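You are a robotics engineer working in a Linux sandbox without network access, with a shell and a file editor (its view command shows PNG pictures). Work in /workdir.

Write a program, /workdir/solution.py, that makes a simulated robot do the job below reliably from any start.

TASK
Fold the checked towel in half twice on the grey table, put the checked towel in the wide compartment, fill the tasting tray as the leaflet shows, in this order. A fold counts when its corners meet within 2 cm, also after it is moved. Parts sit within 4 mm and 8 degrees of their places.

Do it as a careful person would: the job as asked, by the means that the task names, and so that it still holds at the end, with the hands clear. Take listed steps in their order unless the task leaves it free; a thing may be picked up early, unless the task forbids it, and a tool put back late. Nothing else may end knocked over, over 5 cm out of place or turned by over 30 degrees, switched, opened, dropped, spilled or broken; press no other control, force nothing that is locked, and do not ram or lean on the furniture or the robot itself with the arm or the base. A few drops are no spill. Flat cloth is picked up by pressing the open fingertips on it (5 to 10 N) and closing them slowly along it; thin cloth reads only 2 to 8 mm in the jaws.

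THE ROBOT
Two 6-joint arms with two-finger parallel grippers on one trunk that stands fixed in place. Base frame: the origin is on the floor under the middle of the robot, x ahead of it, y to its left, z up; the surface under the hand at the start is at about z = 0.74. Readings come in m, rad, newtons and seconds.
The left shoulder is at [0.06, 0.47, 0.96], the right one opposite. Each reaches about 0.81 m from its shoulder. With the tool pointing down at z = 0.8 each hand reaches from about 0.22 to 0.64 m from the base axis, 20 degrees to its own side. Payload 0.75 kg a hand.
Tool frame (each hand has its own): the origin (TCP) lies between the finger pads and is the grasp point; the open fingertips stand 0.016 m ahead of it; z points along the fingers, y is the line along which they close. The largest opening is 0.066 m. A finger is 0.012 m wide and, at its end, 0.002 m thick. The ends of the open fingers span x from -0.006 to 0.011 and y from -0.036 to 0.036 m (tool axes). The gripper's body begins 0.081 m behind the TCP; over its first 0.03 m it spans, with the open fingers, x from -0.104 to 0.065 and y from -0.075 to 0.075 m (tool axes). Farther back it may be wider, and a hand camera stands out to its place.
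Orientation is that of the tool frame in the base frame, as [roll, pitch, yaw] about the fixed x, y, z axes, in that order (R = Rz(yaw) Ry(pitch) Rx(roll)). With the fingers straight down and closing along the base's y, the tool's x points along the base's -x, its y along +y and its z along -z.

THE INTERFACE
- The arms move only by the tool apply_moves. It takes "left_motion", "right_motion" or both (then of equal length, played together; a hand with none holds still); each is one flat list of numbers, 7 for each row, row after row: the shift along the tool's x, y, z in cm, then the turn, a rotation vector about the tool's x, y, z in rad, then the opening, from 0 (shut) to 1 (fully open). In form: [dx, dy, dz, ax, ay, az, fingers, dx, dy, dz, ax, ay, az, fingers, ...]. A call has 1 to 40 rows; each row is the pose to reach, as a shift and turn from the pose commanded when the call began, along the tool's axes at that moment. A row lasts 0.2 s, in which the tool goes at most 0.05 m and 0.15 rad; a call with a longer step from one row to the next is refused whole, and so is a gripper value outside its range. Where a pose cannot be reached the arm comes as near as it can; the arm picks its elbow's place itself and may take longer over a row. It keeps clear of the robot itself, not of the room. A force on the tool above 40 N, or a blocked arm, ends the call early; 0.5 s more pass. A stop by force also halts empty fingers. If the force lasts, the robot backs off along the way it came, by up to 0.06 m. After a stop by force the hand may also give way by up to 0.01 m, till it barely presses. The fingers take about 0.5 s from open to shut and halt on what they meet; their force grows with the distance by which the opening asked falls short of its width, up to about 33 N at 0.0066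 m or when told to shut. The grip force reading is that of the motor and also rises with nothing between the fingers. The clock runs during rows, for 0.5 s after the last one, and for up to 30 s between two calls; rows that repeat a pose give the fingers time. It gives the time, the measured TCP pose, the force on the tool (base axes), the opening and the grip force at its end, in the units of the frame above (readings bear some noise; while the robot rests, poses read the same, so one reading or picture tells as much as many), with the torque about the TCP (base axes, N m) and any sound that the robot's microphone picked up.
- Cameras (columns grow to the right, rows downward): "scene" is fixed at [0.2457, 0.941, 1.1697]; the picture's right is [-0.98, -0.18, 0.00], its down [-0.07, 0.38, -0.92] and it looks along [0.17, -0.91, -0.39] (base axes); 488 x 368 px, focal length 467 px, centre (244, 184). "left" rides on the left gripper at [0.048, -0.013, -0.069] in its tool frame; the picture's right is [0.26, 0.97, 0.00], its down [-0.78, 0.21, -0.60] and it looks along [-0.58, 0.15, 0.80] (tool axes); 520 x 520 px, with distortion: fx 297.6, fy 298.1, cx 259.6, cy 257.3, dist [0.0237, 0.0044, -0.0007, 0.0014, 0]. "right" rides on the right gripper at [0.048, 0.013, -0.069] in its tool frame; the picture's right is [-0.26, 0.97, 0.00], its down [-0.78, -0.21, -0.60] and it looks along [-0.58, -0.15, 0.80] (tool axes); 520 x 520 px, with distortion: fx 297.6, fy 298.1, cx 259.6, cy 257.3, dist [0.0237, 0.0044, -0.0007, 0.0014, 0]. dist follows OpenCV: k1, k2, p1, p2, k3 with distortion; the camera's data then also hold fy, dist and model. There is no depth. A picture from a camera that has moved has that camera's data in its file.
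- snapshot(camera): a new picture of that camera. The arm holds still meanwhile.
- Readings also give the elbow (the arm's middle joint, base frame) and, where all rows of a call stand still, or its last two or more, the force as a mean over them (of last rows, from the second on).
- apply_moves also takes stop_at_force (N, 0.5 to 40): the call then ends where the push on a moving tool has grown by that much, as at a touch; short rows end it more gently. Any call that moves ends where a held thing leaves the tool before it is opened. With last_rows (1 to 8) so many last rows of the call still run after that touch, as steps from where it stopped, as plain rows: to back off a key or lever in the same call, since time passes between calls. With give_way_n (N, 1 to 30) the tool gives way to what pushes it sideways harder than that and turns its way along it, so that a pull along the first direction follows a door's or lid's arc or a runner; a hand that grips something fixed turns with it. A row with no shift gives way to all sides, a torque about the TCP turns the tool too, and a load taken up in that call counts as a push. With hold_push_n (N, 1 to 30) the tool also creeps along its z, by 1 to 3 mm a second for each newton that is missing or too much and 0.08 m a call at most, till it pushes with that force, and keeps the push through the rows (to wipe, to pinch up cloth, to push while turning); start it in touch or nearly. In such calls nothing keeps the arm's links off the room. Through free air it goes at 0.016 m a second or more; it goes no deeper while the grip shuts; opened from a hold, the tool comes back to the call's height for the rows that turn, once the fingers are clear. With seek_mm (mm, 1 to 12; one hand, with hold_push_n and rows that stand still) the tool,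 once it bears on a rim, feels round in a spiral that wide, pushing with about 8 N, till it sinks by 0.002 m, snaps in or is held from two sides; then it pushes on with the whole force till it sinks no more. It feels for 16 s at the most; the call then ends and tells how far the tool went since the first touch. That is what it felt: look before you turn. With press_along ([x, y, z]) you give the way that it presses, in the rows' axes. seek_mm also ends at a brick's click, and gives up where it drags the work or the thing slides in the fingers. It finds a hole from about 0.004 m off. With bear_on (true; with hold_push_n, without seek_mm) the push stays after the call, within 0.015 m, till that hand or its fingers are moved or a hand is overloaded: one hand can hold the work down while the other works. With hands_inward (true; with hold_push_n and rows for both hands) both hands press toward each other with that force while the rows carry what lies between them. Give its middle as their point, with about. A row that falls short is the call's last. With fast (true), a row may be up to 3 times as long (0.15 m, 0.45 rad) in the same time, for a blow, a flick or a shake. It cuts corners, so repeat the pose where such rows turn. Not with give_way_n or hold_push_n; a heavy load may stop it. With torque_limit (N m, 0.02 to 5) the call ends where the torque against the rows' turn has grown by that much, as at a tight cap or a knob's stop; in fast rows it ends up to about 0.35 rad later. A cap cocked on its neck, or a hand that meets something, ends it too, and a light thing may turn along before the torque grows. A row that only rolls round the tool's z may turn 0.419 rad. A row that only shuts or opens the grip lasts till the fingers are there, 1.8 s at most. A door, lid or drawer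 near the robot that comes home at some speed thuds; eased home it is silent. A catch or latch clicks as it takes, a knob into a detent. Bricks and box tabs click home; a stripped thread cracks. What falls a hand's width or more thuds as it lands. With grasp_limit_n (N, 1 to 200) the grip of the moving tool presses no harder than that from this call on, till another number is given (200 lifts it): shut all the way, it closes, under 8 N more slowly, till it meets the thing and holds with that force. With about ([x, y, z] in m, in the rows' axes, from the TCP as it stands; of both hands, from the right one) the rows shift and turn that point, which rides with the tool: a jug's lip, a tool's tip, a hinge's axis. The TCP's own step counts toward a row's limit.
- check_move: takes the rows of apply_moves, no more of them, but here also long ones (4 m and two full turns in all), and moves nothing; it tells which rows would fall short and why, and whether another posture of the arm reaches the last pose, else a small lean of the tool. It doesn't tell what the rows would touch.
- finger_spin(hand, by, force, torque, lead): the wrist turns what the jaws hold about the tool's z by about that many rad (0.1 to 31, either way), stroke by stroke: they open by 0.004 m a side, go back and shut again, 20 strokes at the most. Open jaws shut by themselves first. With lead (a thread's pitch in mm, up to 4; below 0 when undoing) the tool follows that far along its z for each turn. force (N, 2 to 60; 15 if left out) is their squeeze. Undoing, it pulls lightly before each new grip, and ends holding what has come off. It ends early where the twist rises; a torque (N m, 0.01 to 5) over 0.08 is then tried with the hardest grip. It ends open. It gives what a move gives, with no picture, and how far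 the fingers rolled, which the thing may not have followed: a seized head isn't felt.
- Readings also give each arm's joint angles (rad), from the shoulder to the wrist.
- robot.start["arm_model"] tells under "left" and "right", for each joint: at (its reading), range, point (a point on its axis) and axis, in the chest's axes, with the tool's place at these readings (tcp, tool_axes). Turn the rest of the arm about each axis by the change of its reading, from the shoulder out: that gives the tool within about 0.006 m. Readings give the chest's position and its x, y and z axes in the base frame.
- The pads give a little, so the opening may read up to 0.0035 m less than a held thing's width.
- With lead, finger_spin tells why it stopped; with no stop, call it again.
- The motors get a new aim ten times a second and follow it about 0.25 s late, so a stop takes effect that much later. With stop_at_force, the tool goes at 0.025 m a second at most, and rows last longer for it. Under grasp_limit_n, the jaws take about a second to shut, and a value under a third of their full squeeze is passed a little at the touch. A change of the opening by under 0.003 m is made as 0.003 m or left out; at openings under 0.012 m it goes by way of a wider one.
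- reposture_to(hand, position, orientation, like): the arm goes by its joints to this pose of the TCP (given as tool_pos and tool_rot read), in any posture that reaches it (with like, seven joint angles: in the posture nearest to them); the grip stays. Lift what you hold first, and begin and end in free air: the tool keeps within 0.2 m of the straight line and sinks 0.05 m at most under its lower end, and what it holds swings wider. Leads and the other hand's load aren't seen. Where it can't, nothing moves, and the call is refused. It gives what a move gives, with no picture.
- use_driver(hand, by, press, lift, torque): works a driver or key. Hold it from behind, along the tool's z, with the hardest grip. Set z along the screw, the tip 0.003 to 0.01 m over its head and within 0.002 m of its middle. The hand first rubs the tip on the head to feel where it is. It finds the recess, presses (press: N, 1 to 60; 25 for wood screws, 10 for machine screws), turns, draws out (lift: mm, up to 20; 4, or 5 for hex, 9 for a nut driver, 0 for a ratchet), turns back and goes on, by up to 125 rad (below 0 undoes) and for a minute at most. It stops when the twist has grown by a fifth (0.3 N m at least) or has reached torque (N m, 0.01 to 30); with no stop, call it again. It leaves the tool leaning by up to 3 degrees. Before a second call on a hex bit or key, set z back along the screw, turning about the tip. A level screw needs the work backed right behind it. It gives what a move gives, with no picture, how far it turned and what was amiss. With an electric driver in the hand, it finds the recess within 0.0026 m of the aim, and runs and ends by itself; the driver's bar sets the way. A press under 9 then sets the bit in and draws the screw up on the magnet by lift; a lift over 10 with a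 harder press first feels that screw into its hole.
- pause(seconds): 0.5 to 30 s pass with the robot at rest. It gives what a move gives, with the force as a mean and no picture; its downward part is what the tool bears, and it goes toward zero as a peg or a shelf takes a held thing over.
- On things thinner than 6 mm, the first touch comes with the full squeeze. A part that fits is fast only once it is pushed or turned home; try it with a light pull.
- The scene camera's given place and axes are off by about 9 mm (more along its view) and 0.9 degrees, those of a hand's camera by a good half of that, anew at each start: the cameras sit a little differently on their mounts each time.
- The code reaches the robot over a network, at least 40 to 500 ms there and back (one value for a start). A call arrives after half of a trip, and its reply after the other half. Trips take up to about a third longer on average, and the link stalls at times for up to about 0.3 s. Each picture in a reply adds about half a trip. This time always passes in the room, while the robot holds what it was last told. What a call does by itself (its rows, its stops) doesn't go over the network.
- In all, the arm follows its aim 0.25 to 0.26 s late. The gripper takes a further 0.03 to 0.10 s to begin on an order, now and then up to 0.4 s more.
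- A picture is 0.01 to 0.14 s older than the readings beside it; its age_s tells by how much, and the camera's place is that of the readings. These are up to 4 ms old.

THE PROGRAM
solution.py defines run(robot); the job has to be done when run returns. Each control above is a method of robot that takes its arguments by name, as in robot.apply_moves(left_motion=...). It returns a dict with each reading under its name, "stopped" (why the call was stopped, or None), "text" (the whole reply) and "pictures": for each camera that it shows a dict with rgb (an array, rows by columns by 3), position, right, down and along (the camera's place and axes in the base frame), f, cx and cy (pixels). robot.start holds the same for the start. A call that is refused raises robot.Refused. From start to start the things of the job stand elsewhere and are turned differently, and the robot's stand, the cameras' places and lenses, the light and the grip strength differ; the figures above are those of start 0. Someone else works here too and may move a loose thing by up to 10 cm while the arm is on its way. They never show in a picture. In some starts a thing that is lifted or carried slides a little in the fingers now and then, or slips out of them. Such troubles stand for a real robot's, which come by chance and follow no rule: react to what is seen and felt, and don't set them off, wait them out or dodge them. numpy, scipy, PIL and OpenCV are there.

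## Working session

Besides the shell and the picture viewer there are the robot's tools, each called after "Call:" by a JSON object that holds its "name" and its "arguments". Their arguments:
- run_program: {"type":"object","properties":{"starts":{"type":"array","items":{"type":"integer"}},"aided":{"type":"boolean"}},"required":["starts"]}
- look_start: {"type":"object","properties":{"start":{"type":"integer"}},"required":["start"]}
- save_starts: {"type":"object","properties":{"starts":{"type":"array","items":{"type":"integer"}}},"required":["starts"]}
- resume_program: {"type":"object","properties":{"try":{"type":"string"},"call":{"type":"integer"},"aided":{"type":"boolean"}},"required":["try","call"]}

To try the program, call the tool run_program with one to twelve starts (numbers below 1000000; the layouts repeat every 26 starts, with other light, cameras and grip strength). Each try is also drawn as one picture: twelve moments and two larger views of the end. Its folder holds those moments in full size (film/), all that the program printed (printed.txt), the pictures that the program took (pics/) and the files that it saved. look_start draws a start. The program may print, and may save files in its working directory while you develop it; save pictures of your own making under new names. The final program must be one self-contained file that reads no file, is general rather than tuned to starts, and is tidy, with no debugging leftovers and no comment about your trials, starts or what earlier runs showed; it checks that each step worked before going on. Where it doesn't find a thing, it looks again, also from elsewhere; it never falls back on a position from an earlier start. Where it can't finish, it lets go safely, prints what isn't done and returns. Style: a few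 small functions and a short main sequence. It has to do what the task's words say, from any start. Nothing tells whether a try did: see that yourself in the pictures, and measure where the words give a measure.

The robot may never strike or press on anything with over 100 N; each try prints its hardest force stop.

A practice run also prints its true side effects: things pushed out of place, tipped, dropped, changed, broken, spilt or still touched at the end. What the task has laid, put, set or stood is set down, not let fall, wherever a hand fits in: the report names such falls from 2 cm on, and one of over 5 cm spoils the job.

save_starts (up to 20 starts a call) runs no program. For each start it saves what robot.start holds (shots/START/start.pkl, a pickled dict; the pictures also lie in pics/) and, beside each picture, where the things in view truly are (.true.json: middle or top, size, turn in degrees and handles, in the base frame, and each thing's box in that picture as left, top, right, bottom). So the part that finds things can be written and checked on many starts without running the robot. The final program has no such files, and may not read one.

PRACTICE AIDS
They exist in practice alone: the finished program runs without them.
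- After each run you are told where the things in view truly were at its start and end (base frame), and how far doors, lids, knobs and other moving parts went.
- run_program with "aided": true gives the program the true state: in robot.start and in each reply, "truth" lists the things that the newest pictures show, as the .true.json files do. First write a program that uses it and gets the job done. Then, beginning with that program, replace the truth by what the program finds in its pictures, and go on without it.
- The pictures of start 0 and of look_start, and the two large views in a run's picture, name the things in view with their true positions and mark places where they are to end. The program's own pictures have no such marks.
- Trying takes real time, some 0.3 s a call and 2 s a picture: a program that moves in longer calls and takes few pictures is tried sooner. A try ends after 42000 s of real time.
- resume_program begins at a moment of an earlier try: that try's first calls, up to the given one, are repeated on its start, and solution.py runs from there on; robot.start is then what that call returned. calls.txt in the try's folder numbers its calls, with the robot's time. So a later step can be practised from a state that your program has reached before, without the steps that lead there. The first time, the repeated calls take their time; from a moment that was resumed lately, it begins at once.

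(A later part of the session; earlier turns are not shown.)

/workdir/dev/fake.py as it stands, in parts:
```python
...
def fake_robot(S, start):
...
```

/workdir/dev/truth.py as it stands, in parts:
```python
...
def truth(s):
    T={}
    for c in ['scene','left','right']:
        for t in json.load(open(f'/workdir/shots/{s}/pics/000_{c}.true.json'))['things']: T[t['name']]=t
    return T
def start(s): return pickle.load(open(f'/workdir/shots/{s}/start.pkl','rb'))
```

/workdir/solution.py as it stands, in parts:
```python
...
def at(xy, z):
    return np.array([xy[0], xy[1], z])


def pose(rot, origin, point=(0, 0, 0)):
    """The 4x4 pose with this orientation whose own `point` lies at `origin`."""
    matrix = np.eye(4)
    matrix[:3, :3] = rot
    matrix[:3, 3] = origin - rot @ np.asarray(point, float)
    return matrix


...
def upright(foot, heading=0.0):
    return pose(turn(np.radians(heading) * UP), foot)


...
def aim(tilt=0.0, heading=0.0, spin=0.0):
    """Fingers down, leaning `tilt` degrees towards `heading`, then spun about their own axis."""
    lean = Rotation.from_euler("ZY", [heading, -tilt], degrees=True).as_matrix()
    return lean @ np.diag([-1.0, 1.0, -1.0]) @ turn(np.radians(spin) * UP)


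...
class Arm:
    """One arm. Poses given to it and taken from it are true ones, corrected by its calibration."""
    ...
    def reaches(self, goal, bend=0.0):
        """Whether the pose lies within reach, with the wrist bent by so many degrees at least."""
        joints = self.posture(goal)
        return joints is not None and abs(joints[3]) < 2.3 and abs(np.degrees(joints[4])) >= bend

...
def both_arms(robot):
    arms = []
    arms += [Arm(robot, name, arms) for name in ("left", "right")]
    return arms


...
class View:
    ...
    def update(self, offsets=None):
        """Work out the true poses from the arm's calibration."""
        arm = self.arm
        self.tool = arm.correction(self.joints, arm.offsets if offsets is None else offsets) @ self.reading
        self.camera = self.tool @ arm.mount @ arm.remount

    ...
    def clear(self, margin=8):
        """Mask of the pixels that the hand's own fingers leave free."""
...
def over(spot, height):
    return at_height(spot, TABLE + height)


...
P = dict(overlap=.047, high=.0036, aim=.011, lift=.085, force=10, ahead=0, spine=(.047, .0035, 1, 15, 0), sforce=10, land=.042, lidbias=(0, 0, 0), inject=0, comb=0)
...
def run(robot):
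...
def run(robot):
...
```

```bash
cd /workdir/dev/parts; cat p6_parts.py p7_tray.py p8_hands.py
```

```text
# ---------------------------------------------------------------- finding the parts

FULL, FRONT, BACK = (0, np.pi), (0, 1.2), (np.pi, 1.7)      # middle and half width of an arc, seen from the camera


class Part:
    """A round thing, made of upright cylinders (radius, from, to) and showing arcs (radius, height, which)."""

    def __init__(self, name, colour, cylinders, arcs, grip=None, sides=None):
        self.name, self.colour, self.cylinders, self.arcs = name, colour, np.array(cylinders), arcs
        self.sides = cylinders if sides is None else sides
        self.body = self.cylinders[self.cylinders[:, 0] > 0.01]
        self.grip = grip          # how low the fingertips go to take it, and how wide it is there

    def edges(self, frame, eye):
        """Its edges as they appear from `eye`, with its foot at `frame`."""
        x, y, _ = place(np.linalg.inv(frame), eye)
        facing, edges = np.arctan2(y, x), []
        for radius, z, (middle, half) in self.arcs:
            edges.append(circle([0, 0, z], radius, facing + middle, half))
        for radius, low, high in self.sides:
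            for angle in facing + np.arccos(min(radius / np.hypot(x, y), 0.9)) * np.array([-1, 1]):
                side = radius * np.cos(angle), radius * np.sin(angle)
                edges.append(segment(at(side, low + 0.003), at(side, high - 0.003), int((high - low) / 0.004)))
        return moved(frame, joined(edges))

    def cover(self, view, frame):
        """Mask of the pixels that it hides."""
        mask = np.zeros(view.rgb.shape[:2], np.uint8)
        for radius, low, high in self.cylinders:
            points = place(frame, np.vstack([circle([0, 0, z], radius + 0.002)[0] for z in (low - 0.002, high + 0.002)]))
            if np.all((points - view.camera[:3, 3]) @ view.camera[:3, 2] > 0.01):
                cv2.fillConvexPoly(mask, cv2.convexHull(view.project(points).astype(np.int32)), 1)
        return mask > 0


def circle(centre, radius, middle=0.0, half=np.pi):
    count = int(half * (4 + 300 * radius))
    angles = middle + half * ((np.arange(count) + 0.5) * 2 / count - 1)
    cos, sin = np.cos(angles), np.sin(angles)
    return centre + radius * np.c_[cos, sin, 0 * cos], np.c_[-sin, cos, 0 * cos]


def jar(name, colour):
    return Part(name, colour, [(0.0218, 0, 0.05)], [(0.0209, 0.0503, FULL), (0.0212, 0.001, FRONT)], (0.029, 0.044),
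                sides=[(0.0218, 0, 0.038)])


# colours: hue in degrees, its spread, least and greatest strength
GREEN, WOOD = (160, 38, 0.075, 9), (62, 8, 0.24, 0.62)
POT = Part("pot", GREEN, [(0.0287, 0, 0.06)], [(0.0261, 0.06, FULL), (0.0285, 0.06, BACK), (0.0285, 0.001, FRONT)],
           (0.033, 0.058))
LID = Part("lid", GREEN, [(0.029, 0.005, 0.008), (0.02, 0.008, 0.014), (0.013, 0.014, 0.026)],
           [(0.029, 0.007, (0, 2.4)), (0.013, 0.0255, FULL), (0.0076, 0.0255, FULL), (0.013, 0.0175, FRONT)],
           (0.0185, 0.026), sides=[])
DIPPER = Part("dipper", WOOD, [(0.0105, 0, 0.03), (0.0043, 0.03, 0.088), (0.0058, 0.092, 0.115)],
              [(0.0045, 0.1145, BACK)], (0.094, 0.011), sides=[(0.0043, 0.033, 0.085), (0.0058, 0.093, 0.114)])
STAND = Part("dipper's stand", WOOD, [(0.024, 0, 0.005), (0.016, 0.005, 0.03), (0.005, 0.04, 0.12)],
             [(0.024, 0.0038, (0, 2.0)), (0.016, 0.0305, (0, 2.4))], (0.049, 0.009),
             sides=[(0.0043, 0.039, 0.091), (0.0058, 0.099, 0.12)])
BARE_STAND = Part("empty stand", WOOD, STAND.body, [])
JARS = [jar("pale jar", (77, 8, 0.3, 9)), jar("amber jar", (53, 9, 0.48, 9)), jar("dark jar", (38, 13, 0.11, 0.58))]
SURE = 0.45               # least score of an outline that counts as found


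def tint(logs):
    """Red against green and yellow against blue, as complex numbers."""
    return logs @ np.array([1 + 0.5j, -1 + 0.5j, -1j], np.complex64)


def balance_white(arm, views):
    grid = table_grid((0.3, -0.2), (0.75, 0.5), TABLE, 0.01)
    arm.grey = complex(*np.median(np.vstack([
        tint(view.plan(grid, view.logs))[inside(view.clear(), view.project(grid))].view(np.float32).reshape(-1, 2)
        for view in views if view.arm is arm]), 0))


def coloured(view, colour):
    """How well each pixel matches a colour, from 0 to 1."""
    hue, spread, least, most = colour
    tints = (tint(view.logs) - view.arm.grey) * np.exp(-1j * np.radians(hue))
    ramp = lambda ratio: np.clip(3 * ratio - 2, 0, 1)
    return (ramp(abs(tints) / least) * ramp(most / (abs(tints) + 1e-3))
            / (1 + (np.angle(tints, deg=True) / spread) ** 4)).astype(np.float32)


def outline_scores(views, part, feet):
    """How well the part's colour fills its outline, and only that, if it stands on each of these places."""
    images = [np.dstack([coloured(view, part.colour), np.ones(view.rgb.shape[:2], np.float32)]) * view.clear(3)[..., None]
              for view in views]
    radii, heights = np.repeat(part.body[:, 0], 2), part.body[:, 1:].ravel()
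    likely = sum(view.plan(feet[:, None] + [[0.008, 0, heights.mean()], [-0.008, 0, heights.mean()]], image)
                 for view, image in zip(views, images))[..., 0].max(1) > 0.3
    scores, ways, total = np.zeros(len(feet)), np.exp(2j * np.pi * np.arange(14) / 14), 0
    for view, image in zip(views, images) if likely.any() else ():
        eye = view.camera[:3, 3]
        scales = (eye[2] - TABLE) / (eye[2] - feet[likely, 2:] - heights)
        centres, sizes = flat(eye) + flat(feet[likely, None] - eye) * scales, radii * scales
        outermost = ((centres[..., None] / ways).real + sizes[..., None]).argmax(1)
        rim = np.take_along_axis(centres, outermost, 1) + np.take_along_axis(sizes, outermost, 1) * ways
        middle = rim.mean(1, keepdims=True)
        grid = at_height(np.hstack([middle + size * (rim - middle) for size in (0.5, 0.85, 1.2)]), TABLE)
        total = total + view.plan(grid, image).reshape(len(grid), 3, -1, 2).mean(2)
        scores[likely] = (total[..., 0] / (total[..., 1] + 0.15)) @ [0.4, 0.6, -0.9]
    return scores


def locate(views, parts, feet):
    """Those of the parts that the pictures show standing on one of these places, with their poses."""
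    scores, found = {part: outline_scores(views, part, feet) for part in parts}, {}
    while scores:
        part = max(scores, key=lambda p: scores[p].max())
        own = scores.pop(part)
        if own.max() > SURE:
            found[part] = upright(feet[own.argmax()])
            scores = {other: score * (norm(feet - feet[own.argmax()]) > 0.04) for other, score in scores.items()}
    return found


def fit_part(view, part, frame, reach, lean=0.0, rise=0.0015, mask=None):
    """The part's pose from its edges, within `reach` and `rise` of `frame`; and the share of them that fit."""
    mask, eye = view.clear(3) if mask is None else mask, view.camera[:3, 3]
    cell = norm(frame[:3, 3] - eye) / 150
    steps = lambda span: cell * np.arange(-int(max(span, 0) / cell), int(max(span, 0) / cell) + 1)
    shifts = np.stack(np.meshgrid(steps(reach), steps(reach), steps(2 * rise - 0.003)), -1).reshape(-1, 3)
    start = shifts[view.sweep(part.edges(frame, eye), shifts, mask, 1.5).argmax()]
    pivot = [0, 0, part.cylinders[-1, 2] / 2]
    posed = lambda five: pose(turn([*five[3:], 0]) @ frame[:3, :3], place(frame, pivot) + five[:3], pivot)
    five, share = view.fit(lambda five: part.edges(posed(five), eye), np.r_[start, 0, 0],
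                           [0.003, 0.003, rise] + [lean + 1e-4] * 2, (6, 4, 3, 2), mask)
    return posed(five), share


# ---------------------------------------------------------------- finding the tray

# The tray's frame lies on the table under its middle, with the row of holes along x on its left.
BLOCK, FLOOR, ROW = 0.022, 0.008, 0.1001     # heights of the block with the holes and of their floor; y of the row
HOLES = [(0.1058, 0.0301), (0.0408, 0.0233), (-0.0252, 0.0233), (-0.0911, 0.0233)]      # x and radius
LABELS = [0.008, -0.0582, -0.1243]           # x of the label before each jar's hole


def rectangle(low, high, z):
    corners = [at(corner, z) for corner in (low, (high[0], low[1]), high, (low[0], high[1]))]
    return [segment(one, other, int(norm(other - one) / 0.007)) for one, other in zip(corners, np.roll(corners, 1, 0))]


def tray_edges():
    edges = [circle([x, ROW, BLOCK], radius) for x, radius in HOLES] + rectangle((-0.145, 0.058), (0.145, 0.148), BLOCK)
    for x in LABELS:
        edges += rectangle((x - 0.0075, ROW - 0.0371), (x + 0.0075, ROW + 0.0371), BLOCK)
    return joined(edges)


def fit_tray(view, tray, reach, mask=None, spread=0.003):
    """The tray's pose from the edges of its block, within `reach` of the one given; and the share that fit."""
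    mask, edges = view.clear(3) if mask is None else mask, tray_edges()
    shifts = table_grid((-reach, -reach), (reach + 1e-4, reach + 1e-4), 0, 0.001).reshape(-1, 3)
    start = shifts[view.sweep(moved(tray, edges), shifts, mask, 2.0).argmax()]
    pivot = np.array([np.clip(place(np.linalg.inv(tray), view.tool[:3, 3])[0], -0.1, 0.1), ROW, BLOCK])
    posed = lambda six: pose(turn(six[:3]) @ tray[:3, :3], place(tray, pivot) + six[3:], pivot)
    six, share = view.fit(lambda six: moved(posed(six), edges), np.r_[0, 0, 0, start],
                          [spread, spread, 5 * spread, 0.003, 0.003, 0.002], (8, 6, 4, 3, 2), mask)
    return posed(six), share


def find_tray(views, least=0.55):
    """Search the table's right side for the tray."""
    wood = lambda view: coloured(view, (60, 22, 0.2, 9))
    grid = table_grid((0.1, -0.65), (0.85, 0.0), TABLE + BLOCK, 0.005)
    seen = [view.plan(grid, np.dstack([wood(view), np.ones_like(wood(view))]) * view.clear()[..., None]) for view in views]
    vote = (2 * sum(seen)[..., 0] - sum(seen)[..., 1]) / (sum(seen)[..., 1] + 0.1)
    best = (-np.inf,)
    for yaw in np.radians(np.arange(-15, 16, 1.5)):
        own = table_grid((-0.18, -0.18), (0.181, 0.181), 0, 0.005) @ turn(yaw * UP)
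        beyond = np.maximum(abs(own[..., 0]) - 0.145, own[..., 1] - 0.148)
        model = np.where(beyond < 0, 1.0, -1.0) * (own[..., 1] > 0.06) * (beyond < 0.025)
        score = cv2.filter2D(vote, -1, model, borderType=cv2.BORDER_CONSTANT)
        best = max(best, (score.max(), pose(turn(yaw * UP), at(grid.reshape(-1, 3)[score.argmax()], TABLE))),
                   key=lambda pair: pair[0])
    row = place(best[1], tray_edges()[0])
    shown = sorted(views, key=lambda view: -inside(view.clear(), view.project(row)).mean() / norm(view.camera[:3, 3] - row.mean(0)))
    tray, share = max((fit_tray(view, best[1], 0.012, spread=0.008) for view in shown[:3]), key=lambda pair: pair[1])
    if share < least:
        raise Failed("the tray is not to be seen")
    return levelled(tray, [0, ROW, BLOCK])


def levelled(frame, point):
    """The pose set level on the table, with its `point` staying over the same place."""
    yaw = np.arctan2(frame[1, 0], frame[0, 0])
    return pose(turn(yaw * UP), at(place(frame, point), TABLE + point[2]), point)


# ---------------------------------------------------------------- handling the parts

HAND = [((-0.025, -0.075, -0.111), (0.025, 0.075, -0.081)), ((-0.104, -0.025, -0.14), (-0.025, 0.025, -0.085)),
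        ((0.025, -0.03, -0.1), (0.065, 0.03, -0.063)), ((-0.035, -0.035, -0.25), (0.035, 0.035, -0.111))]
TOES = np.array([[0.0084, 0, 0.0159], [-0.0013, 0, 0.0159]])
BEND = 13                 # degrees by which the wrist stays bent for fine work; a straight one turns wildly
FITS = 0.35               # least share of a part's edges that have to fit


def hand_points(width):
    """Points that fill the hand, in the tool frame: those of its body and those of its fingers."""
    boxes = [np.stack(np.meshgrid(*(np.linspace(a, b, int((b - a) / 0.02) + 2) for a, b in zip(low, high))), -1)
             for low, high in HAND]
    finger = (FINGER_HULL[:, None] + (FINGER_HULL - FINGER_HULL[:, None]) / 2).reshape(-1, 3) + [0, width / 2, 0]
    return np.vstack([box.reshape(-1, 3) for box in boxes]), np.vstack([finger, finger * [1, -1, 1]])


def room(points, things):
    """How near these points come to any of the standing things."""
    least = 1.0
    for part, frame in things.items():
        own = points.reshape(-1, 3) - frame[:3, 3]
        for radius, _, top in part.cylinders:
            least = min(least, np.maximum(norm(own[:, :2]) - radius, own[:, 2] - top).min())
    return least


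def bearing(arm, point):
    """The direction in degrees from the arm's shoulder to a point."""
    return np.angle(flat(point - arm.points[1]), deg=True)


def hold(part, tilt):
    """The part's pose in the frame of a tool that holds it and leans so much."""
    stretched = 0.005 * (tilt > 50 and part in (POT, *JARS))
    tool = pose(aim(tilt), np.zeros(3), TIP - (0.005 if part is LID else 0.011 - stretched) * UP)
    return np.linalg.inv(shifted(tool, (part.grip[0] + stretched - place(tool, TOES)[:, 2].min()) * UP))


def opening_for(part):
    return min(1.0, (part.grip[1] + 0.022) / JAWS)


def backed(tool, by):
    """The pose from which the fingers come in."""
    return shifted(tool, by * unit(UP - 2 * tool[:3, 2]))


def plan_grasp(arm, part, frame, things, tilts):
    """The part's pose, turned to face the hand, and a grip that touches nothing else; the first tilt is best."""
    body, fingers = hand_points(opening_for(part) * JAWS)
    options = []
    for tilt in tilts:
        for swing in range(-75, 76, 15):
            facing = frame @ upright(np.zeros(3), bearing(arm, frame[:3, 3]) + swing)
            tool = facing @ np.linalg.inv(hold(part, tilt))
            gap = min(room(place(backed(tool, by), np.vstack([body, fingers])), things) for by in (0, 0.025, 0.05))
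            gap = min(gap, place(tool, body)[:, 2].min() - TABLE)
            options.append((abs(tilt - tilts[0]) + abs(swing) / 4 + 6000 * max(0.018 - gap, 0), facing, tilt, tool))
    for bend in (BEND, 0):
        for _, facing, tilt, tool in sorted(options, key=lambda option: option[0]):
            if all(arm.reaches(goal, bend) for goal in (tool, backed(tool, 0.06), shifted(tool, 0.045 * UP))):
                return facing, hold(part, tilt)
    raise Failed(f"the {part.name} is out of the {arm.name} hand's reach")


def checked(reply):
    if reply["stopped"]:
        raise Failed(reply["stopped"])


def travel(arm, goal, things, opening=None, within=None):
    """Take the hand and what it holds over the things to a pose."""
    points = np.vstack(hand_points(JAWS))
    if arm.load:
        rings = [circle([0, 0, z], radius * size)[0] for radius, z, _ in arm.load.cylinders for size in (0.3, 1)]
        points = np.vstack([points, place(arm.grip, np.vstack(rings))])
    best, floor = (-np.inf,), min(max(place(end, points)[:, 2].min() for end in (arm.goal, goal)) - 0.004, TABLE + 0.035)
    for level in max(arm.goal[2, 3], goal[2, 3]) + np.arange(0, 0.17, 0.02):
        raised = [arm.nearest(shifted(end, (level - end[2, 3]) * UP)) for end in (arm.goal, goal)]
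        across = arm.swing(*raised, step=0.018)[len(arm.swing(raised[0], step=0.018)) - 1:]
        swept = np.array([place(arm.forward(joints)[0], points) for joints in across])
        gap = min(room(swept, things), swept[..., 2].min() - floor + 0.015)
        best = max(best, (gap, raised), key=lambda pair: pair[0])
        if gap > 0.015:
            break
    path = arm.swing(*best[1], goal) + [goal]
    checked(play({arm: path}, {arm: [arm.opening if opening is None else opening] * len(path)}))
    if within and distance(arm.tool, goal) > within:
        checked(move({arm: goal}, within=within))


def free_pixels(view, things):
    """Mask of the pixels that neither the fingers nor these things hide."""
    mask = view.clear(3)
    for part, frame in things.items():
        mask &= ~part.cover(view, frame)
    return mask


def close_on(arm, part, frame, grip, lean=0.0):
    """From where the part is in view, go in on it and shut the fingers; `grip` is its pose in the hand to be."""
    for by, reach, within in ((0.02, 0.012, None), (0, 0.003, 0.002)):
        view = arm.look()
        seen, share = fit_part(view, part, frame, reach, lean, 0.004 if lean else 0.0015)
        trace("close", view, part, frame, seen, share)
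        if share < FITS:
            raise Failed(f"the {part.name} is not where it was seen")
        frame = seen
        checked(move({arm: backed(frame @ np.linalg.inv(grip), by)}, step=0.014, within=within))
    rub({arm: [*np.linspace(arm.opening, part.grip[1] / JAWS - 0.06, 4)[1:], 0, 0]})
    trace("shut", arm.width, arm.squeeze, arm.force)
    if abs(arm.width - part.grip[1] + 0.001) > 0.006:
        raise Failed(f"the fingers missed the {part.name}")
    arm.load, arm.grip = part, np.linalg.inv(arm.tool) @ frame


def check_grip(arm):
    """Find how the part sits in the hand. Gives the picture."""
    view = arm.look()
    for reach, lean, rise in ((0.003, 0.03, 0.003), (0.006, 0.1, 0.007)):
        frame, share = fit_part(view, arm.load, view.tool @ arm.grip, reach, lean, rise)
        trace("held", view, arm.load, view.tool @ arm.grip, frame, share)
        if share > 0.5:
            arm.grip = np.linalg.inv(view.tool) @ frame
            break
    return view


def holding(arm, frame):
    """The pose of the hand that brings the part in it to this one."""
    return frame @ np.linalg.inv(arm.grip)


def load_offset(arm, frame):
    """How far the part in the hand is from this pose."""
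    return (arm.tool @ arm.grip - frame)[:3, 3]


def take(arm, part, things, tilts):
    """Take a part and lift it a little. Where that fails, its place is no longer known."""
    was = things.pop(part)
    frame, grip = plan_grasp(arm, part, was, things, tilts)
    travel(arm, backed(frame @ np.linalg.inv(grip), 0.06), {**things, part: was}, opening_for(part))
    close_on(arm, part, frame, grip, 0.05 * (was[2, 2] < 1))
    if part is STAND:
        things[BARE_STAND] = was
        arm.load, arm.grip = DIPPER, arm.grip @ upright(0.006 * UP)
    checked(move({arm: shifted(arm.goal, (0.036 if part is STAND else 0.015) * UP)}, step=0.012))


def let_go(arm, away):
    """Open the fingers and take the hand off the part to a pose."""
    rub({arm: np.linspace(arm.width / JAWS, opening_for(arm.load), 4)[1:]})
    arm.load = None
    checked(move({arm: arm.nearest(away)}, step=0.025))


def set_down(arm, foot, things):
    """Stand the part in the hand on the table."""
    frames = [upright(foot, bearing(arm, foot) + swing) for swing in (0, -15, -30, -45)]
    frame = next((f for f in frames if all(arm.reaches(backed(holding(arm, f), by), BEND) for by in (0, 0.06))), frames[0])
    travel(arm, holding(arm, shifted(frame, 0.012 * UP)), things)
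    checked(move({arm: holding(arm, shifted(frame, -0.002 * UP))}, step=0.007, free=False))
    things[arm.load] = upright(at(foot + load_offset(arm, frame), foot[2]))
    trace("set", load_offset(arm, frame), arm.force)
    let_go(arm, backed(arm.goal, 0.06))


def aimed(arm, frame, height):
    """The hand's pose for the part at this height over a pose; a little short, as a sinking hand tips forward."""
    return holding(arm, shifted(frame, height * UP + 0.001 * unit(at(arm.points[1] - frame[:3, 3], 0))))


def hover(arm, frame):
    """Bring the part in the hand to just over a pose; coming down in steps keeps the joints from turning back."""
    for height in (0.016, 0.010, 0.006, 0.0045, 0.003):
        checked(move({arm: aimed(arm, frame, height)}, step=0.012))
        trace("over", load_offset(arm, frame), arm.force)
        if height < 0.01 and abs(flat((arm.tool - arm.goal)[:3, 3])) < 0.0008:
            break


def enter(arm, mouth, depth):
    """Lower the part in the hand some way into an opening, or over a peg; it feels its way if it meets the rim."""
    hover(arm, mouth)
    checked(move({arm: aimed(arm, mouth, -depth)}, step=0.005, free=False))
    trace("in", load_offset(arm, mouth), arm.force)
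    if load_offset(arm, mouth)[2] > -0.004 and arm.load is not LID:
        rub({arm: [0] * 3}, hold_push_n=5, press_along=list(-arm.tool[2, :3]), seek_mm=4)
        arm.sync()
        trace("seek", load_offset(arm, mouth), arm.force)
    if load_offset(arm, mouth)[2] > -0.004:
        raise Failed(f"the {arm.load.name} has met a rim")


def settle(arm, seat, within):
    """Lower the part in the hand on its seat, easing it back if it wedges."""
    target = seat
    for _ in range(3):
        if load_offset(arm, seat)[2] < 0.003:
            break
        checked(move({arm: aimed(arm, target, -0.002)}, step=0.006, free=False))
        trace("down", load_offset(arm, seat), arm.force)
        target = shifted(target, -at(0.7 * load_offset(arm, seat), 0.001))
    if load_offset(arm, seat)[2] > within:
        raise Failed(f"the {arm.load.name} does not go home")
```

```bash
cd /workdir/dev/parts; cat p9_fill.py; cat ../dry25.py
```

```text
# ---------------------------------------------------------------- filling the tray

LEAFLET = [POT, DIPPER, LID, *JARS]       # the order of the leaflet's steps
SEATS = {POT: (0, 0), DIPPER: (0, 0.005), LID: (0, 0.053), JARS[0]: (1, 0), JARS[1]: (2, 0), JARS[2]: (3, 0)}
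TILTS = [15, 20, 10, 5, 0, 25, 30, 35, 40, 45, 50, 55, 60, 65]


class Scene:
    """Where the tray and the things are, as far as that is known."""

    def __init__(self, tray):
        self.tray, self.things, self.seated = tray, {}, []
        self.last_seen = np.array([0.35, 0.5, TABLE])       # where the part that is being worked on last was

    def seat(self, part):
        """The part's pose when it is in its place: its hole, and its height above that hole's floor."""
        hole, height = SEATS[part]
        return upright(place(self.tray, [HOLES[hole][0], ROW, FLOOR + height]))

    def shows(self, part):
        """The thing by which the part can be taken, if its place is known: itself, or the dipper's stand."""
        return next((thing for thing in ([DIPPER, STAND] if part is DIPPER else [part]) if thing in self.things), None)

    def shift_tray(self, tray):
        for part in self.seated:
            self.things[part] = upright(place(tray @ np.linalg.inv(self.tray), self.things[part][:3, 3]))
        self.tray = tray

    def places(self, low, high):
        """The places on this stretch of the table, or on the tray, where something may stand."""
        feet = table_grid(low, high, TABLE, 0.005).reshape(-1, 3)
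        own = place(np.linalg.inv(self.tray), feet)
        in_hole = np.min([abs(flat(own) - x - 1j * ROW) for x, _ in HOLES], 0) < 0.005
        feet[:, 2] += np.where((own[:, 1] > 0.058) & ~in_hole, BLOCK, FLOOR) * (abs(own[:, :2]).max(1) < 0.146)
        return feet

    def middle(self, part):
        """A free place that both hands reach."""
        others = {other: frame for other, frame in self.things.items() if other is not part}
        spots = [np.array([min(self.tray[0, 3] - 0.05, 0.40) + ahead, -0.01, TABLE]) for ahead in (0, 0.05, -0.05)]
        return max(spots, key=lambda spot: min(room(spot, others), 0.1))


def park(arm, things):
    travel(arm, pose(aim(10, -30 * arm.side), np.array([0.38, 0.27 * arm.side, 0.93])), things, 1.0)


def look_over(arm, scene):
    """Look over the arm's side of the table from several places, and note the things that stand there."""
    stations = (((-15, 0, 0.31, 0.33), (0, -30, 0.42, 0.42), (-5, -10, 0.52, 0.3)) if arm.side > 0 else
                ((-5, 30, 0.33, -0.08), (-10, 60, 0.42, -0.36), (-15, 0, 0.33, -0.26)))
    x, y, _ = scene.last_seen
    views = []
    for tilt, heading, x, y in [(-20, 0, np.clip(x - 0.06, 0.28, 0.5), y)] * int(y * arm.side > 0) + list(stations):
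        travel(arm, arm.nearest(pose(aim(tilt, heading), np.array([x, y, 0.98]))), scene.things, 1.0)
        views.append(arm.look())
    feet = scene.places(*(((0.18, 0.06), (0.88, 0.62)) if arm.side > 0 else ((0.2, -0.56), (0.7, 0.12))))
    for part in scene.seated:
        feet = feet[norm(feet - scene.things[part][:3, 3]) > 0.03]
    wanted = [part for part in (POT, LID, *JARS, STAND) if part not in scene.seated]
    scene.things.update(locate(views, wanted if arm.side > 0 else [p for p in wanted if p not in scene.things], feet))
    trace("looked", arm.name, [(p.name[:5], np.round(1000 * f[:2, 3]).astype(int).tolist()) for p, f in scene.things.items()])


def look_for_tray(arm, scene):
    """Find the tray anew, with the hand turned as it is."""
    views = []
    for aside in (0.1, 0, -0.1):
        travel(arm, arm.nearest(pose(arm.goal[:3, :3], place(scene.tray, [-0.13, ROW + aside, 0.2]))), scene.things)
        views.append(arm.look())
    scene.shift_tray(find_tray(views, 0.4))


def hand_over(left, right, scene):
    """Pass the dipper from the left hand to the right."""
    travel(left, holding(left, upright(scene.middle(DIPPER) + 0.025 * UP, -90)), scene.things)
    check_grip(left)
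    frame, grip = left.tool @ left.grip @ upright(np.zeros(3), 180), hold(DIPPER, 25)
    travel(right, backed(frame @ np.linalg.inv(grip), 0.05), scene.things, opening_for(DIPPER))
    close_on(right, DIPPER, frame, grip, 0.03)
    let_go(left, shifted(left.goal, np.array([0, 0.07, 0.01])))


def sight(arm, scene, base, offset, hidden):
    """Hold the load at this offset from `base`. Gives a picture, and what the load and `hidden` leave free of it."""
    travel(arm, arm.nearest(holding(arm, shifted(base, np.array(offset)))), scene.things)
    view = check_grip(arm)
    return view, free_pixels(view, {**hidden, arm.load: view.tool @ arm.grip})


def into_hole(arm, scene):
    """Stand the pot or a jar in its hole."""
    for offset, reach in (((0, 0.05, 0.035), 0.01), ((0, 0, 0.04), 0.002)):
        view, mask = sight(arm, scene, scene.seat(arm.load), offset, scene.things)
        tray, share = fit_tray(view, scene.tray, reach, mask)
        trace("sight", view, None, scene.tray, tray, share)
        if share < 0.45:
            look_for_tray(arm, scene)
            raise Failed("the tray is not where it was seen")
        scene.shift_tray(tray)
    enter(arm, shifted(scene.seat(arm.load), (BLOCK - FLOOR) * UP), 0.009)
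    settle(arm, scene.seat(arm.load), 0.006)


def into_pot(arm, scene):
    """Stand the dipper in the pot's socket."""
    shares = []
    for offset in ((0, 0.05, 0.085), (0, 0, 0.08)):
        view, mask = sight(arm, scene, scene.things[POT], offset, {})
        pot, share = fit_part(view, POT, scene.things[POT], 0.006, mask=mask)
        trace("sight", view, POT, scene.things[POT], pot, share)
        shares.append(share)
        if share > 0.57:
            scene.things[POT] = upright(pot[:3, 3])
    if max(shares) <= 0.45:
        look_for_tray(arm, scene)
        raise Failed("the pot is not where it was put")
    seat = shifted(scene.things[POT], SEATS[DIPPER][1] * UP)
    hover(arm, shifted(seat, 0.012 * UP))
    settle(arm, seat, 0.009)


def onto_pot(arm, scene):
    """Thread the lid over the dipper and set it on the pot."""
    view, mask = sight(arm, scene, scene.things[DIPPER], (0, 0.05, 0.135), {})
    dipper, share = fit_part(view, DIPPER, scene.things[DIPPER], 0.003, 0.03, mask=mask)
    trace("sight", view, DIPPER, scene.things[DIPPER], dipper, share)
    if share < 0.5:
        scene.seated.remove(DIPPER)
        scene.last_seen = scene.things.pop(DIPPER)[:3, 3]
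        raise Failed("the dipper does not stand upright")
    pot, share = fit_part(view, POT, scene.things[POT], 0.003, mask=mask & ~DIPPER.cover(view, dipper))
    seat = upright((pot if share > 0.45 else scene.things[POT])[:3, 3] + SEATS[LID][1] * UP)
    enter(arm, upright(place(dipper, [0, 0, 0.115])), 0.012)
    seat = shifted(seat, np.array(P['lidbias']))
    for _ in range(6):
        hover(arm, shifted(seat, 0.005 * UP))
        checked(move({arm: aimed(arm, seat, -0.002)}, step=0.006, free=False))
        trace("down", load_offset(arm, seat), arm.force)
        if load_offset(arm, seat)[2] < 0.0042:
            return
        seat = shifted(seat, -0.4 * at(load_offset(arm, seat), 0))
    raise Failed("the lid does not go home")


def leaning_poses(part, seat):
    """The ways in which a part may lean in its place: the dipper on the pot's rim, the others caught on an edge."""
    tilt, back, rise, count = (0.58, 0.01, 0.009, 16) if part is DIPPER else (0.3, 0, 0.004, 8)
    return [pose(turn(at_height(tilt * 1j * way, 0)), seat[:3, 3] + at_height(-back * way, rise))
            for way in np.exp(2j * np.pi * np.arange(count) / count)]


def inspect(arm, part, scene):
    """Look whether the part sits in its place; if it leans there instead, note how."""
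    seat, views = scene.seat(part), []
    for aside in (0, 0.06) if part is DIPPER else (0,):
        station = shifted(seat @ np.linalg.inv(hold(part, 20)), np.array([0, aside, 0.07]))
        if distance(arm.goal, station) > 0.04:
            travel(arm, arm.nearest(station), {**scene.things, part: seat}, 1.0)
        views.append(arm.look())
    fits = [fit_part(view, part, seat, 0.004, 0.03, 0.004) for view in views]
    for view, fit in zip(views, fits): trace("seated", view, part, seat, *fit)
    within = [0.007] * 3 if part is DIPPER else [0.0045, 0.0045, 0.006]
    if all(share > (0.4 if part is LID else 0.5) and np.all(abs(frame - seat)[:3, 3] < within) for frame, share in fits):
        scene.things[part] = seat
        scene.seated.append(part)
        trace("done", part)
        return
    fits = max(([fit_part(view, part, lean, 0.006, 0.06, 0.004) for view in views]
                for lean in [seat, *leaning_poses(part, seat)]), key=lambda fits: sum(share for _, share in fits))
    trace("leaning", views[0], part, seat, *fits[0])
    if fits[0][1] > 0.5:
        scene.things[part] = fits[0][0]


def search(arms, part, scene):
    """Look for a part: in its place if it last was near there, then on both sides of the table."""
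    if abs(flat(scene.last_seen - scene.seat(part)[:3, 3])) < 0.06:
        inspect(arms[1], part, scene)
    for arm in sorted(arms, key=lambda arm: -arm.side * scene.last_seen[1]):
        if not scene.shows(part):
            look_over(arm, scene)
            park(arm, scene.things)
    if not scene.shows(part):
        raise Failed(f"the {part.name} is not to be found")


def advance(arms, part, scene):
    """Do the next thing that brings the part nearer to its place."""
    (left, right), thing = arms, scene.shows(part)
    if left.load:
        hand_over(left, right, scene) if left.load is DIPPER else set_down(left, scene.middle(left.load), scene.things)
        park(left, scene.things)
    elif right.load is part:
        {DIPPER: into_pot, LID: onto_pot}.get(part, into_hole)(right, scene)
        let_go(right, shifted(right.tool, 0.07 * UP))
        scene.last_seen = scene.seat(part)[:3, 3]
        inspect(right, part, scene)
        if part not in scene.seated:
            raise Failed(f"the {part.name} does not sit in its place")
    elif right.load:
        set_down(right, scene.middle(right.load), scene.things)
    elif not thing:
        search(arms, part, scene)
    else:
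        scene.last_seen = scene.things[thing][:3, 3]
        if scene.last_seen[1] < 0.04 and thing is not STAND:
            take(right, thing, scene.things, [10, 15, 20, 25, 30, 40] if part in JARS else [20, 15, 25, 30, 40])
        else:
            if right.goal[1, 3] > -0.2:
                park(right, scene.things)
            take(left, thing, scene.things, [65, 70, 60] if part is DIPPER else TILTS)


def recover(arms, scene):
    """After a mishap: note a part that was lost, and draw the hands up."""
    for arm in arms:
        if arm.load and arm.width < 0.5 * arm.load.grip[1] - 0.002:
            scene.last_seen, arm.load = arm.tip, None
    for arm in sorted(arms, key=lambda arm: arm.load is not None):
        if arm.tip[2] < TABLE + 0.17:
            if not arm.load:
                rub({arm: np.linspace(arm.width / JAWS, max(arm.opening, 0.5), 4)[1:]})
            move({arm: arm.nearest(shifted(arm.goal, 0.08 * UP) if arm.load else backed(arm.goal, 0.07))}, step=0.02)


def fill_tray(arms, scene):
    mishaps = 0
    while len(scene.seated) < len(LEAFLET):
        try:
            advance(arms, next(part for part in LEAFLET if part not in scene.seated), scene)
        except Failed as trouble:
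            trace("FAIL", str(trouble))
            mishaps += 1
            if mishaps > 8:
                raise
            recover(arms, scene)
import os,sys; sys.path.insert(0,'/workdir'); os.makedirs('/tmp/dry',exist_ok=True)
from fake import *; from truth import *
os.chdir('/tmp/dry'); import solution as S
S.Arm.lead=lambda s,j: np.zeros(6); P0=dict(S.P)
for s in (map(int,sys.argv[1:]) if sys.argv[1:] else S.VARS):
    S.P.update(P0)
    st=start(s); T=truth(s); T.setdefault('tasting tray',dict(name='tasting tray',centre=[.41,-.355,.755])); st['truth']=list(T.values()); c=S.flat(np.array(T['checked towel']['own_corners']))
    S.survey_towel=lambda arms: ((lambda p: c[0]+p*(c[1]-c[0])/abs(c[1]-c[0])), [])
    tr=T['tasting tray']['centre']
    S.find_tray=lambda views: S.upright(np.array([tr[0],tr[1],.74]))
    S.find_checks=lambda views,corner,way,*a: (corner,complex(way),1.0) if abs(np.angle(way)-1.2)>1e-6 else (corner+(way-1j)*S.PACK,1j,1.0); S.note=lambda *a: print(*a) if 'Trace' in str(a) or 'Failed' in str(a) or 'Error' in str(a) else None
    S.dump=lambda: None; S.fill_tray=lambda *a: None
    r=fake_robot(S,st); S.run(r); print(s,round(r.t),np.round(tr,3))
```

```bash
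cd /workdir/dev; cat fake.py; cat > /tmp/r.py <<'E'
import sys; sys.path.insert(0,'/workdir/dev'); sys.path.insert(0,'/workdir')
from fake import *; from truth import *
import os; os.chdir('/tmp/dry')
import solution as S
st=start(9); r=fake_robot(S,st); L,R=S.both_arms(r)
for x in (.35,.40,.45):
  for y in (0,-.055,-.11):
    print(x,y,[(t,h) for t in (0,10,20) for h in (90,0,45) if all(R.reaches(S.pose(S.aim(t,h),S.over(x+1j*y,z),S.TIP)) for z in (.006,.046))])
E
python3 /tmp/r.py
```

```text
"""Dry run of solution.py against a kinematic fake (no pictures): catches typos and reach problems."""
import sys, numpy as np, pickle, importlib.util, os, copy
from scipy.spatial.transform import Rotation
def fake_robot(S, start):
    class Fake:
        class Refused(Exception): pass
        def __init__(s):
            s.start=start; s.arms={n:S.Arm(s,n,[]) for n in('left','right')}; s.state={k:v for k,v in start.items()}; s.t=0
        def apply_moves(s, **kw):
            for n,a in s.arms.items():
                rows=kw.get(n+'_motion')
                if rows is None: continue
                rows=np.array(rows).reshape(-1,7); assert len(rows)<=40
                base=a.forward(a.joints)[0]; prev=np.eye(4)
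                for r in rows:
                    f=S.pose(S.turn(r[3:6]),r[:3]/100)
                    assert S.norm(f[:3,3]-prev[:3,3])<.05 and S.norm(S.angle_of(prev[:3,:3].T@f[:3,:3]))<.15, 'step'
                    prev=f; a.joints=a.solve(base@f,a.joints)
                T=a.forward(a.joints)[0]; j=np.zeros(7); j[S.JOINTS]=a.joints
                s.state.update({n+'_tool_pos':T[:3,3],n+'_tool_rot':Rotation.from_matrix(T[:3,:3]).as_euler('xyz'),n+'_joint angles':j,n+'_grip_width':max(getattr(S,'W',.003),rows[-1,6]*.066)})
            s.t+=len(rows if rows is not None else np.array(kw['left_motion']).reshape(-1,7))*.2+.7
            return dict(s.state,stopped=None,time=s.t,text='')
        def snapshot(s,camera): return dict(pictures=start['pictures'])
    return Fake()
0.35 0 [(0, 90), (0, 0), (0, 45), (10, 90), (10, 0), (10, 45), (20, 90), (20, 0), (20, 45)]
0.35 -0.055 [(0, 90), (0, 0), (0, 45), (10, 90), (10, 0), (10, 45), (20, 90), (20, 0), (20, 45)]
0.35 -0.11 [(0, 90), (0, 0), (0, 45), (10, 90), (10, 0), (10, 45), (20, 90), (20, 0), (20, 45)]
0.4 0 [(0, 90), (0, 0), (0, 45), (10, 90), (10, 0), (10, 45), (20, 90), (20, 0), (20, 45)]
0.4 -0.055 [(0, 90), (0, 0), (0, 45), (10, 90), (10, 0), (10, 45), (20, 90), (20, 0), (20, 45)]
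0.4 -0.11 [(0, 90), (0, 0), (0, 45), (10, 90), (10, 0), (10, 45), (20, 90), (20, 0), (20, 45)]
0.45 0 [(10, 90), (10, 0), (10, 45), (20, 90), (20, 0), (20, 45)]
0.45 -0.055 [(0, 90), (0, 0), (0, 45), (10, 90), (10, 0), (10, 45), (20, 90), (20, 0), (20, 45)]
0.45 -0.11 [(0, 90), (0, 0), (0, 45), (10, 90), (10, 0), (10, 45), (20, 90), (20, 0), (20, 45)]
```

```bash
cd /workdir/dev; sed -i 's/^S.Arm.lead=lambda s,j: np.zeros(6); P0=dict(S.P)/S.Arm.lead=lambda s,j: np.zeros(6); P0=dict(S.P); S.W=float(os.environ.get("W",.004))/' dry25.py; python3 dry25.py 2>&1 | tail -20; W=.003 python3 dry25.py 9 20 19 2>&1 | tail
```

```text
3 133 [ 0.46  -0.355  0.755]
9 147 [ 0.46  -0.355  0.755]
10 133 [ 0.41  -0.355  0.755]
20 148 [ 0.41  -0.355  0.755]
14 133 [ 0.46  -0.355  0.755]
19 147 [ 0.41  -0.355  0.755]
5 132 [ 0.46  -0.405  0.755]
18 147 [ 0.41  -0.355  0.755]
6 133 [ 0.51  -0.355  0.755]
16 148 [ 0.41  -0.355  0.755]
0 133 [ 0.41  -0.355  0.755]
12 148 [ 0.41  -0.355  0.755]
Stopped, as the right arm cannot reach a pose. Not in the tray: towel, pot, dipper, lid, pale jar, amber jar, dark jar.
9 102 [ 0.46  -0.355  0.755]
20 191 [ 0.41  -0.355  0.755]
19 190 [ 0.41  -0.355  0.755]
```

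```bash
cd /workdir/dev; cat dry22.py | head -40; cat truth.py
```

```text
import os,sys,time; sys.path.insert(0,'/workdir'); os.makedirs('/tmp/dry',exist_ok=True)
from fake import *; from truth import *
os.chdir('/tmp/dry'); import solution as S
S.Arm.lead=lambda s,j: 0*j
og=S.plan_grasp; osw=S.Arm.swing
for s in (map(int,sys.argv[1:]) if sys.argv[1:] else range(26)):
    st=start(s); T=truth(s); T.setdefault('tasting tray',dict(name='tasting tray',centre=[.41,-.355,.755])); st['truth']=list(T.values())
    S.survey_towel=lambda arms: (None,[]); S.find_tray=lambda v: S.upright(S.at(T['tasting tray']['centre'],.74))
    S.locate=lambda views,parts,*a: {p:S.upright(S.at(T[S.NAMES[p.name]]['centre'],.74)+[.006,0,0]) for p in parts}
    S.fit_part=lambda v,p,f,*a,**k: (f,1.); S.fit_tray=lambda v,t,*a,**k: (t,1.); S.free_pixels=lambda *a: None
    o=[]
    def pg(arm,part,foot,things,tilts):
        fr,gr=og(arm,part,foot,things,tilts); foot=foot[:3,3]; tool=fr@np.linalg.inv(gr); t=round(np.degrees(np.arccos(-tool[2,2]))); h=np.degrees(np.arctan2(fr[1,0],fr[0,0])); b,f=S.hand_points(S.opening_for(part)*.066)
        g=min(S.room(S.place(tool,np.vstack([b,f])),things),S.place(tool,b)[:,2].min()-.74); S.W=part.grip[1]-.001
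        if arm.side>0 or t not in(10,20): o.append('%s %d/%d%s'%(part.name[:3],t,h-S.bearing(arm,foot),'(%d)'%(1000*g) if g<.018 else ''))
        return fr,gr
    S.plan_grasp=pg
    def sw(self,*g,**k):
        p=osw(self,*g,**k)
        if len(g)==3:
            F=np.array([self.forward(j)[0] for j in p]); j=np.array(p); stat.append((abs(j[:,3]).max(), 0 if not self.load else np.arccos(min(1,(F@self.grip)[:,2,2].min())), 0 if not self.load else (F@self.grip)[:,2,3].max()-.74))
        return p
    S.Arm.swing=sw; stat=[]
    S.note=lambda *a: print('   ',*a) if 'Trace' in str(a) or 'FAIL'==a[0] or 'Error' in str(a) else None
    r=fake_robot(S,st); t=time.time(); S.run(r); print(s,round(r.t),round(time.time()-t),*o,np.round(np.max(stat,0)*[57.3,57.3,1000]))
import json,pickle,numpy as np
def truth(s):
    T={}
    for c in ['scene','left','right']:
        for t in json.load(open(f'/workdir/shots/{s}/pics/000_{c}.true.json'))['things']: T[t['name']]=t
    return T
def start(s): return pickle.load(open(f'/workdir/shots/{s}/start.pkl','rb'))
```

```bash
cd /workdir/dev; cat > dry31.py <<'E'
"""Dry run of the parts stage (whatever is in solution.py)."""
import os,sys,time; sys.path.insert(0,'/workdir'); os.makedirs('/tmp/dry',exist_ok=True)
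from fake import *; from truth import *
os.chdir('/tmp/dry'); import solution as S
NAMES = {'pot':'honey pot','lid':'pot lid','dipper':'honey dipper',"dipper's stand":'honey dipper','pale jar':'pale honey jar','amber jar':'amber honey jar','dark jar':'dark honey jar'}
S.Arm.lead=lambda s,j: 0*j
og=S.plan_grasp; P0=dict(getattr(S,'P',{}))
for s in (map(int,sys.argv[1:]) if sys.argv[1:] else range(26)):
    if P0: S.P.clear(); S.P.update(P0)
    st=start(s); T=truth(s); T.setdefault('tasting tray',dict(name='tasting tray',centre=[.41,-.355,.755])); st['truth']=list(T.values())
    tray=S.upright(S.at(T['tasting tray']['centre'],.74))
    S.put_away_towel=lambda arms: tray; S.find_tray=lambda *v: tray
    S.locate=lambda views,parts,*a: {p:S.upright(S.at(T[NAMES[p.name]]['centre'],.74)+[.006,0,0]) for p in parts}
    rng=np.random.default_rng(s); lost=float(os.environ.get('LOST',0))
    S.fit_part=lambda v,p,f,*a,**k: (f,1. if rng.random()>lost else .2); S.fit_tray=lambda v,t,*a,**k: (t,1.); S.free_pixels=lambda *a: np.ones((520,520),bool)
    def pg(arm,part,*a):
        S.W=part.grip[1]-.001; return og(arm,part,*a)
    S.plan_grasp=pg
    S.note=lambda *a: print('   ',*a) if 'Trace' in str(a) or 'FAIL'==a[0] or 'Error' in str(a) else None
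    S.dump=lambda: None
    r=fake_robot(S,st); t=time.time(); S.run(r); print(s,round(r.t),round(time.time()-t))
E
python3 dry31.py 3 10 9 2>&1 | tail -20; LOST=.15 python3 dry31.py 14 19 18 2>&1 | tail -30
```

```text
    FAIL knocked 76 116.19999999999996 ([536.0, 269.0, 803.0], 0)
3 301 8
10 286 11
    FAIL knocked 76 110.59999999999995 ([745.0, 237.0, 803.0], 0)
9 293 8
    FAIL the dipper is not where it was seen 56 78.0 ([665.0, 266.0, 803.0], 0)
    FAIL knocked 86 122.39999999999998 ([665.0, 266.0, 803.0], 0)
    FAIL the lid does not sit in its place 124 172.20000000000002 ([509.0, 293.0, 753.0], 0)
    FAIL the amber jar is not where it was seen 182 244.50000000000006 ([396.0, 294.0, 765.0], 0)
    FAIL the amber jar is not where it was seen 200 265.6 ([396.0, 294.0, 765.0], 0)
    FAIL the dark jar is not where it was seen 258 347.40000000000015 ([737.0, 388.0, 765.0], 0)
    FAIL the dark jar does not sit in its place 301 410.5000000000003 ([737.0, 388.0, 765.0], 0)
14 437 14
    FAIL the pot is not where it was seen 27 41.199999999999996 ([368.0, 444.0, 770.0], 0)
    FAIL the dipper does not sit in its place 102 151.09999999999997 ([713.0, 193.0, 803.0], 0)
    FAIL the dipper is not where it was seen 105 153.19999999999996 ([713.0, 193.0, 803.0], 0)
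    FAIL the dipper is not where it was seen 116 164.59999999999997 ([713.0, 193.0, 803.0], 0)
    FAIL the lid does not sit in its place 157 222.29999999999998 ([696.0, 387.0, 753.0], 0)
    FAIL the amber jar is not where it was seen 215 295.8000000000002 ([375.0, 267.0, 765.0], 0)
    FAIL the dark jar is not where it was seen 263 357.2000000000003 ([473.0, 288.0, 765.0], 0)
    FAIL the dark jar is not where it was seen 291 397.80000000000035 ([473.0, 288.0, 765.0], 0)
    FAIL the dark jar is not where it was seen 319 439.30000000000047 ([473.0, 288.0, 765.0], 0)
Stopped, as the dark jar is not where it was seen. Not in the tray: dark jar.
19 442 11
    FAIL the pot is not where it was seen 27 40.2 ([296.0, 361.0, 770.0], 0)
    FAIL the dipper is not where it was seen 82 120.59999999999998 ([609.0, 303.0, 803.0], 0)
    FAIL knocked 112 163.79999999999998 ([609.0, 303.0, 803.0], 0)
    FAIL the dipper does not sit in its place 116 165.49999999999997 ([609.0, 303.0, 803.0], 0)
    FAIL the pale jar does not sit in its place 203 281.8000000000002 ([423.0, 276.0, 765.0], 0)
    FAIL the amber jar does not sit in its place 257 348.6000000000005 ([504.0, 294.0, 765.0], 0)
    FAIL the amber jar is not where it was seen 262 353.7000000000005 ([504.0, 294.0, 765.0], 0)
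    FAIL the dark jar is not where it was seen 284 383.00000000000057 ([449.0, 380.0, 765.0], 0)
18 446 10
```

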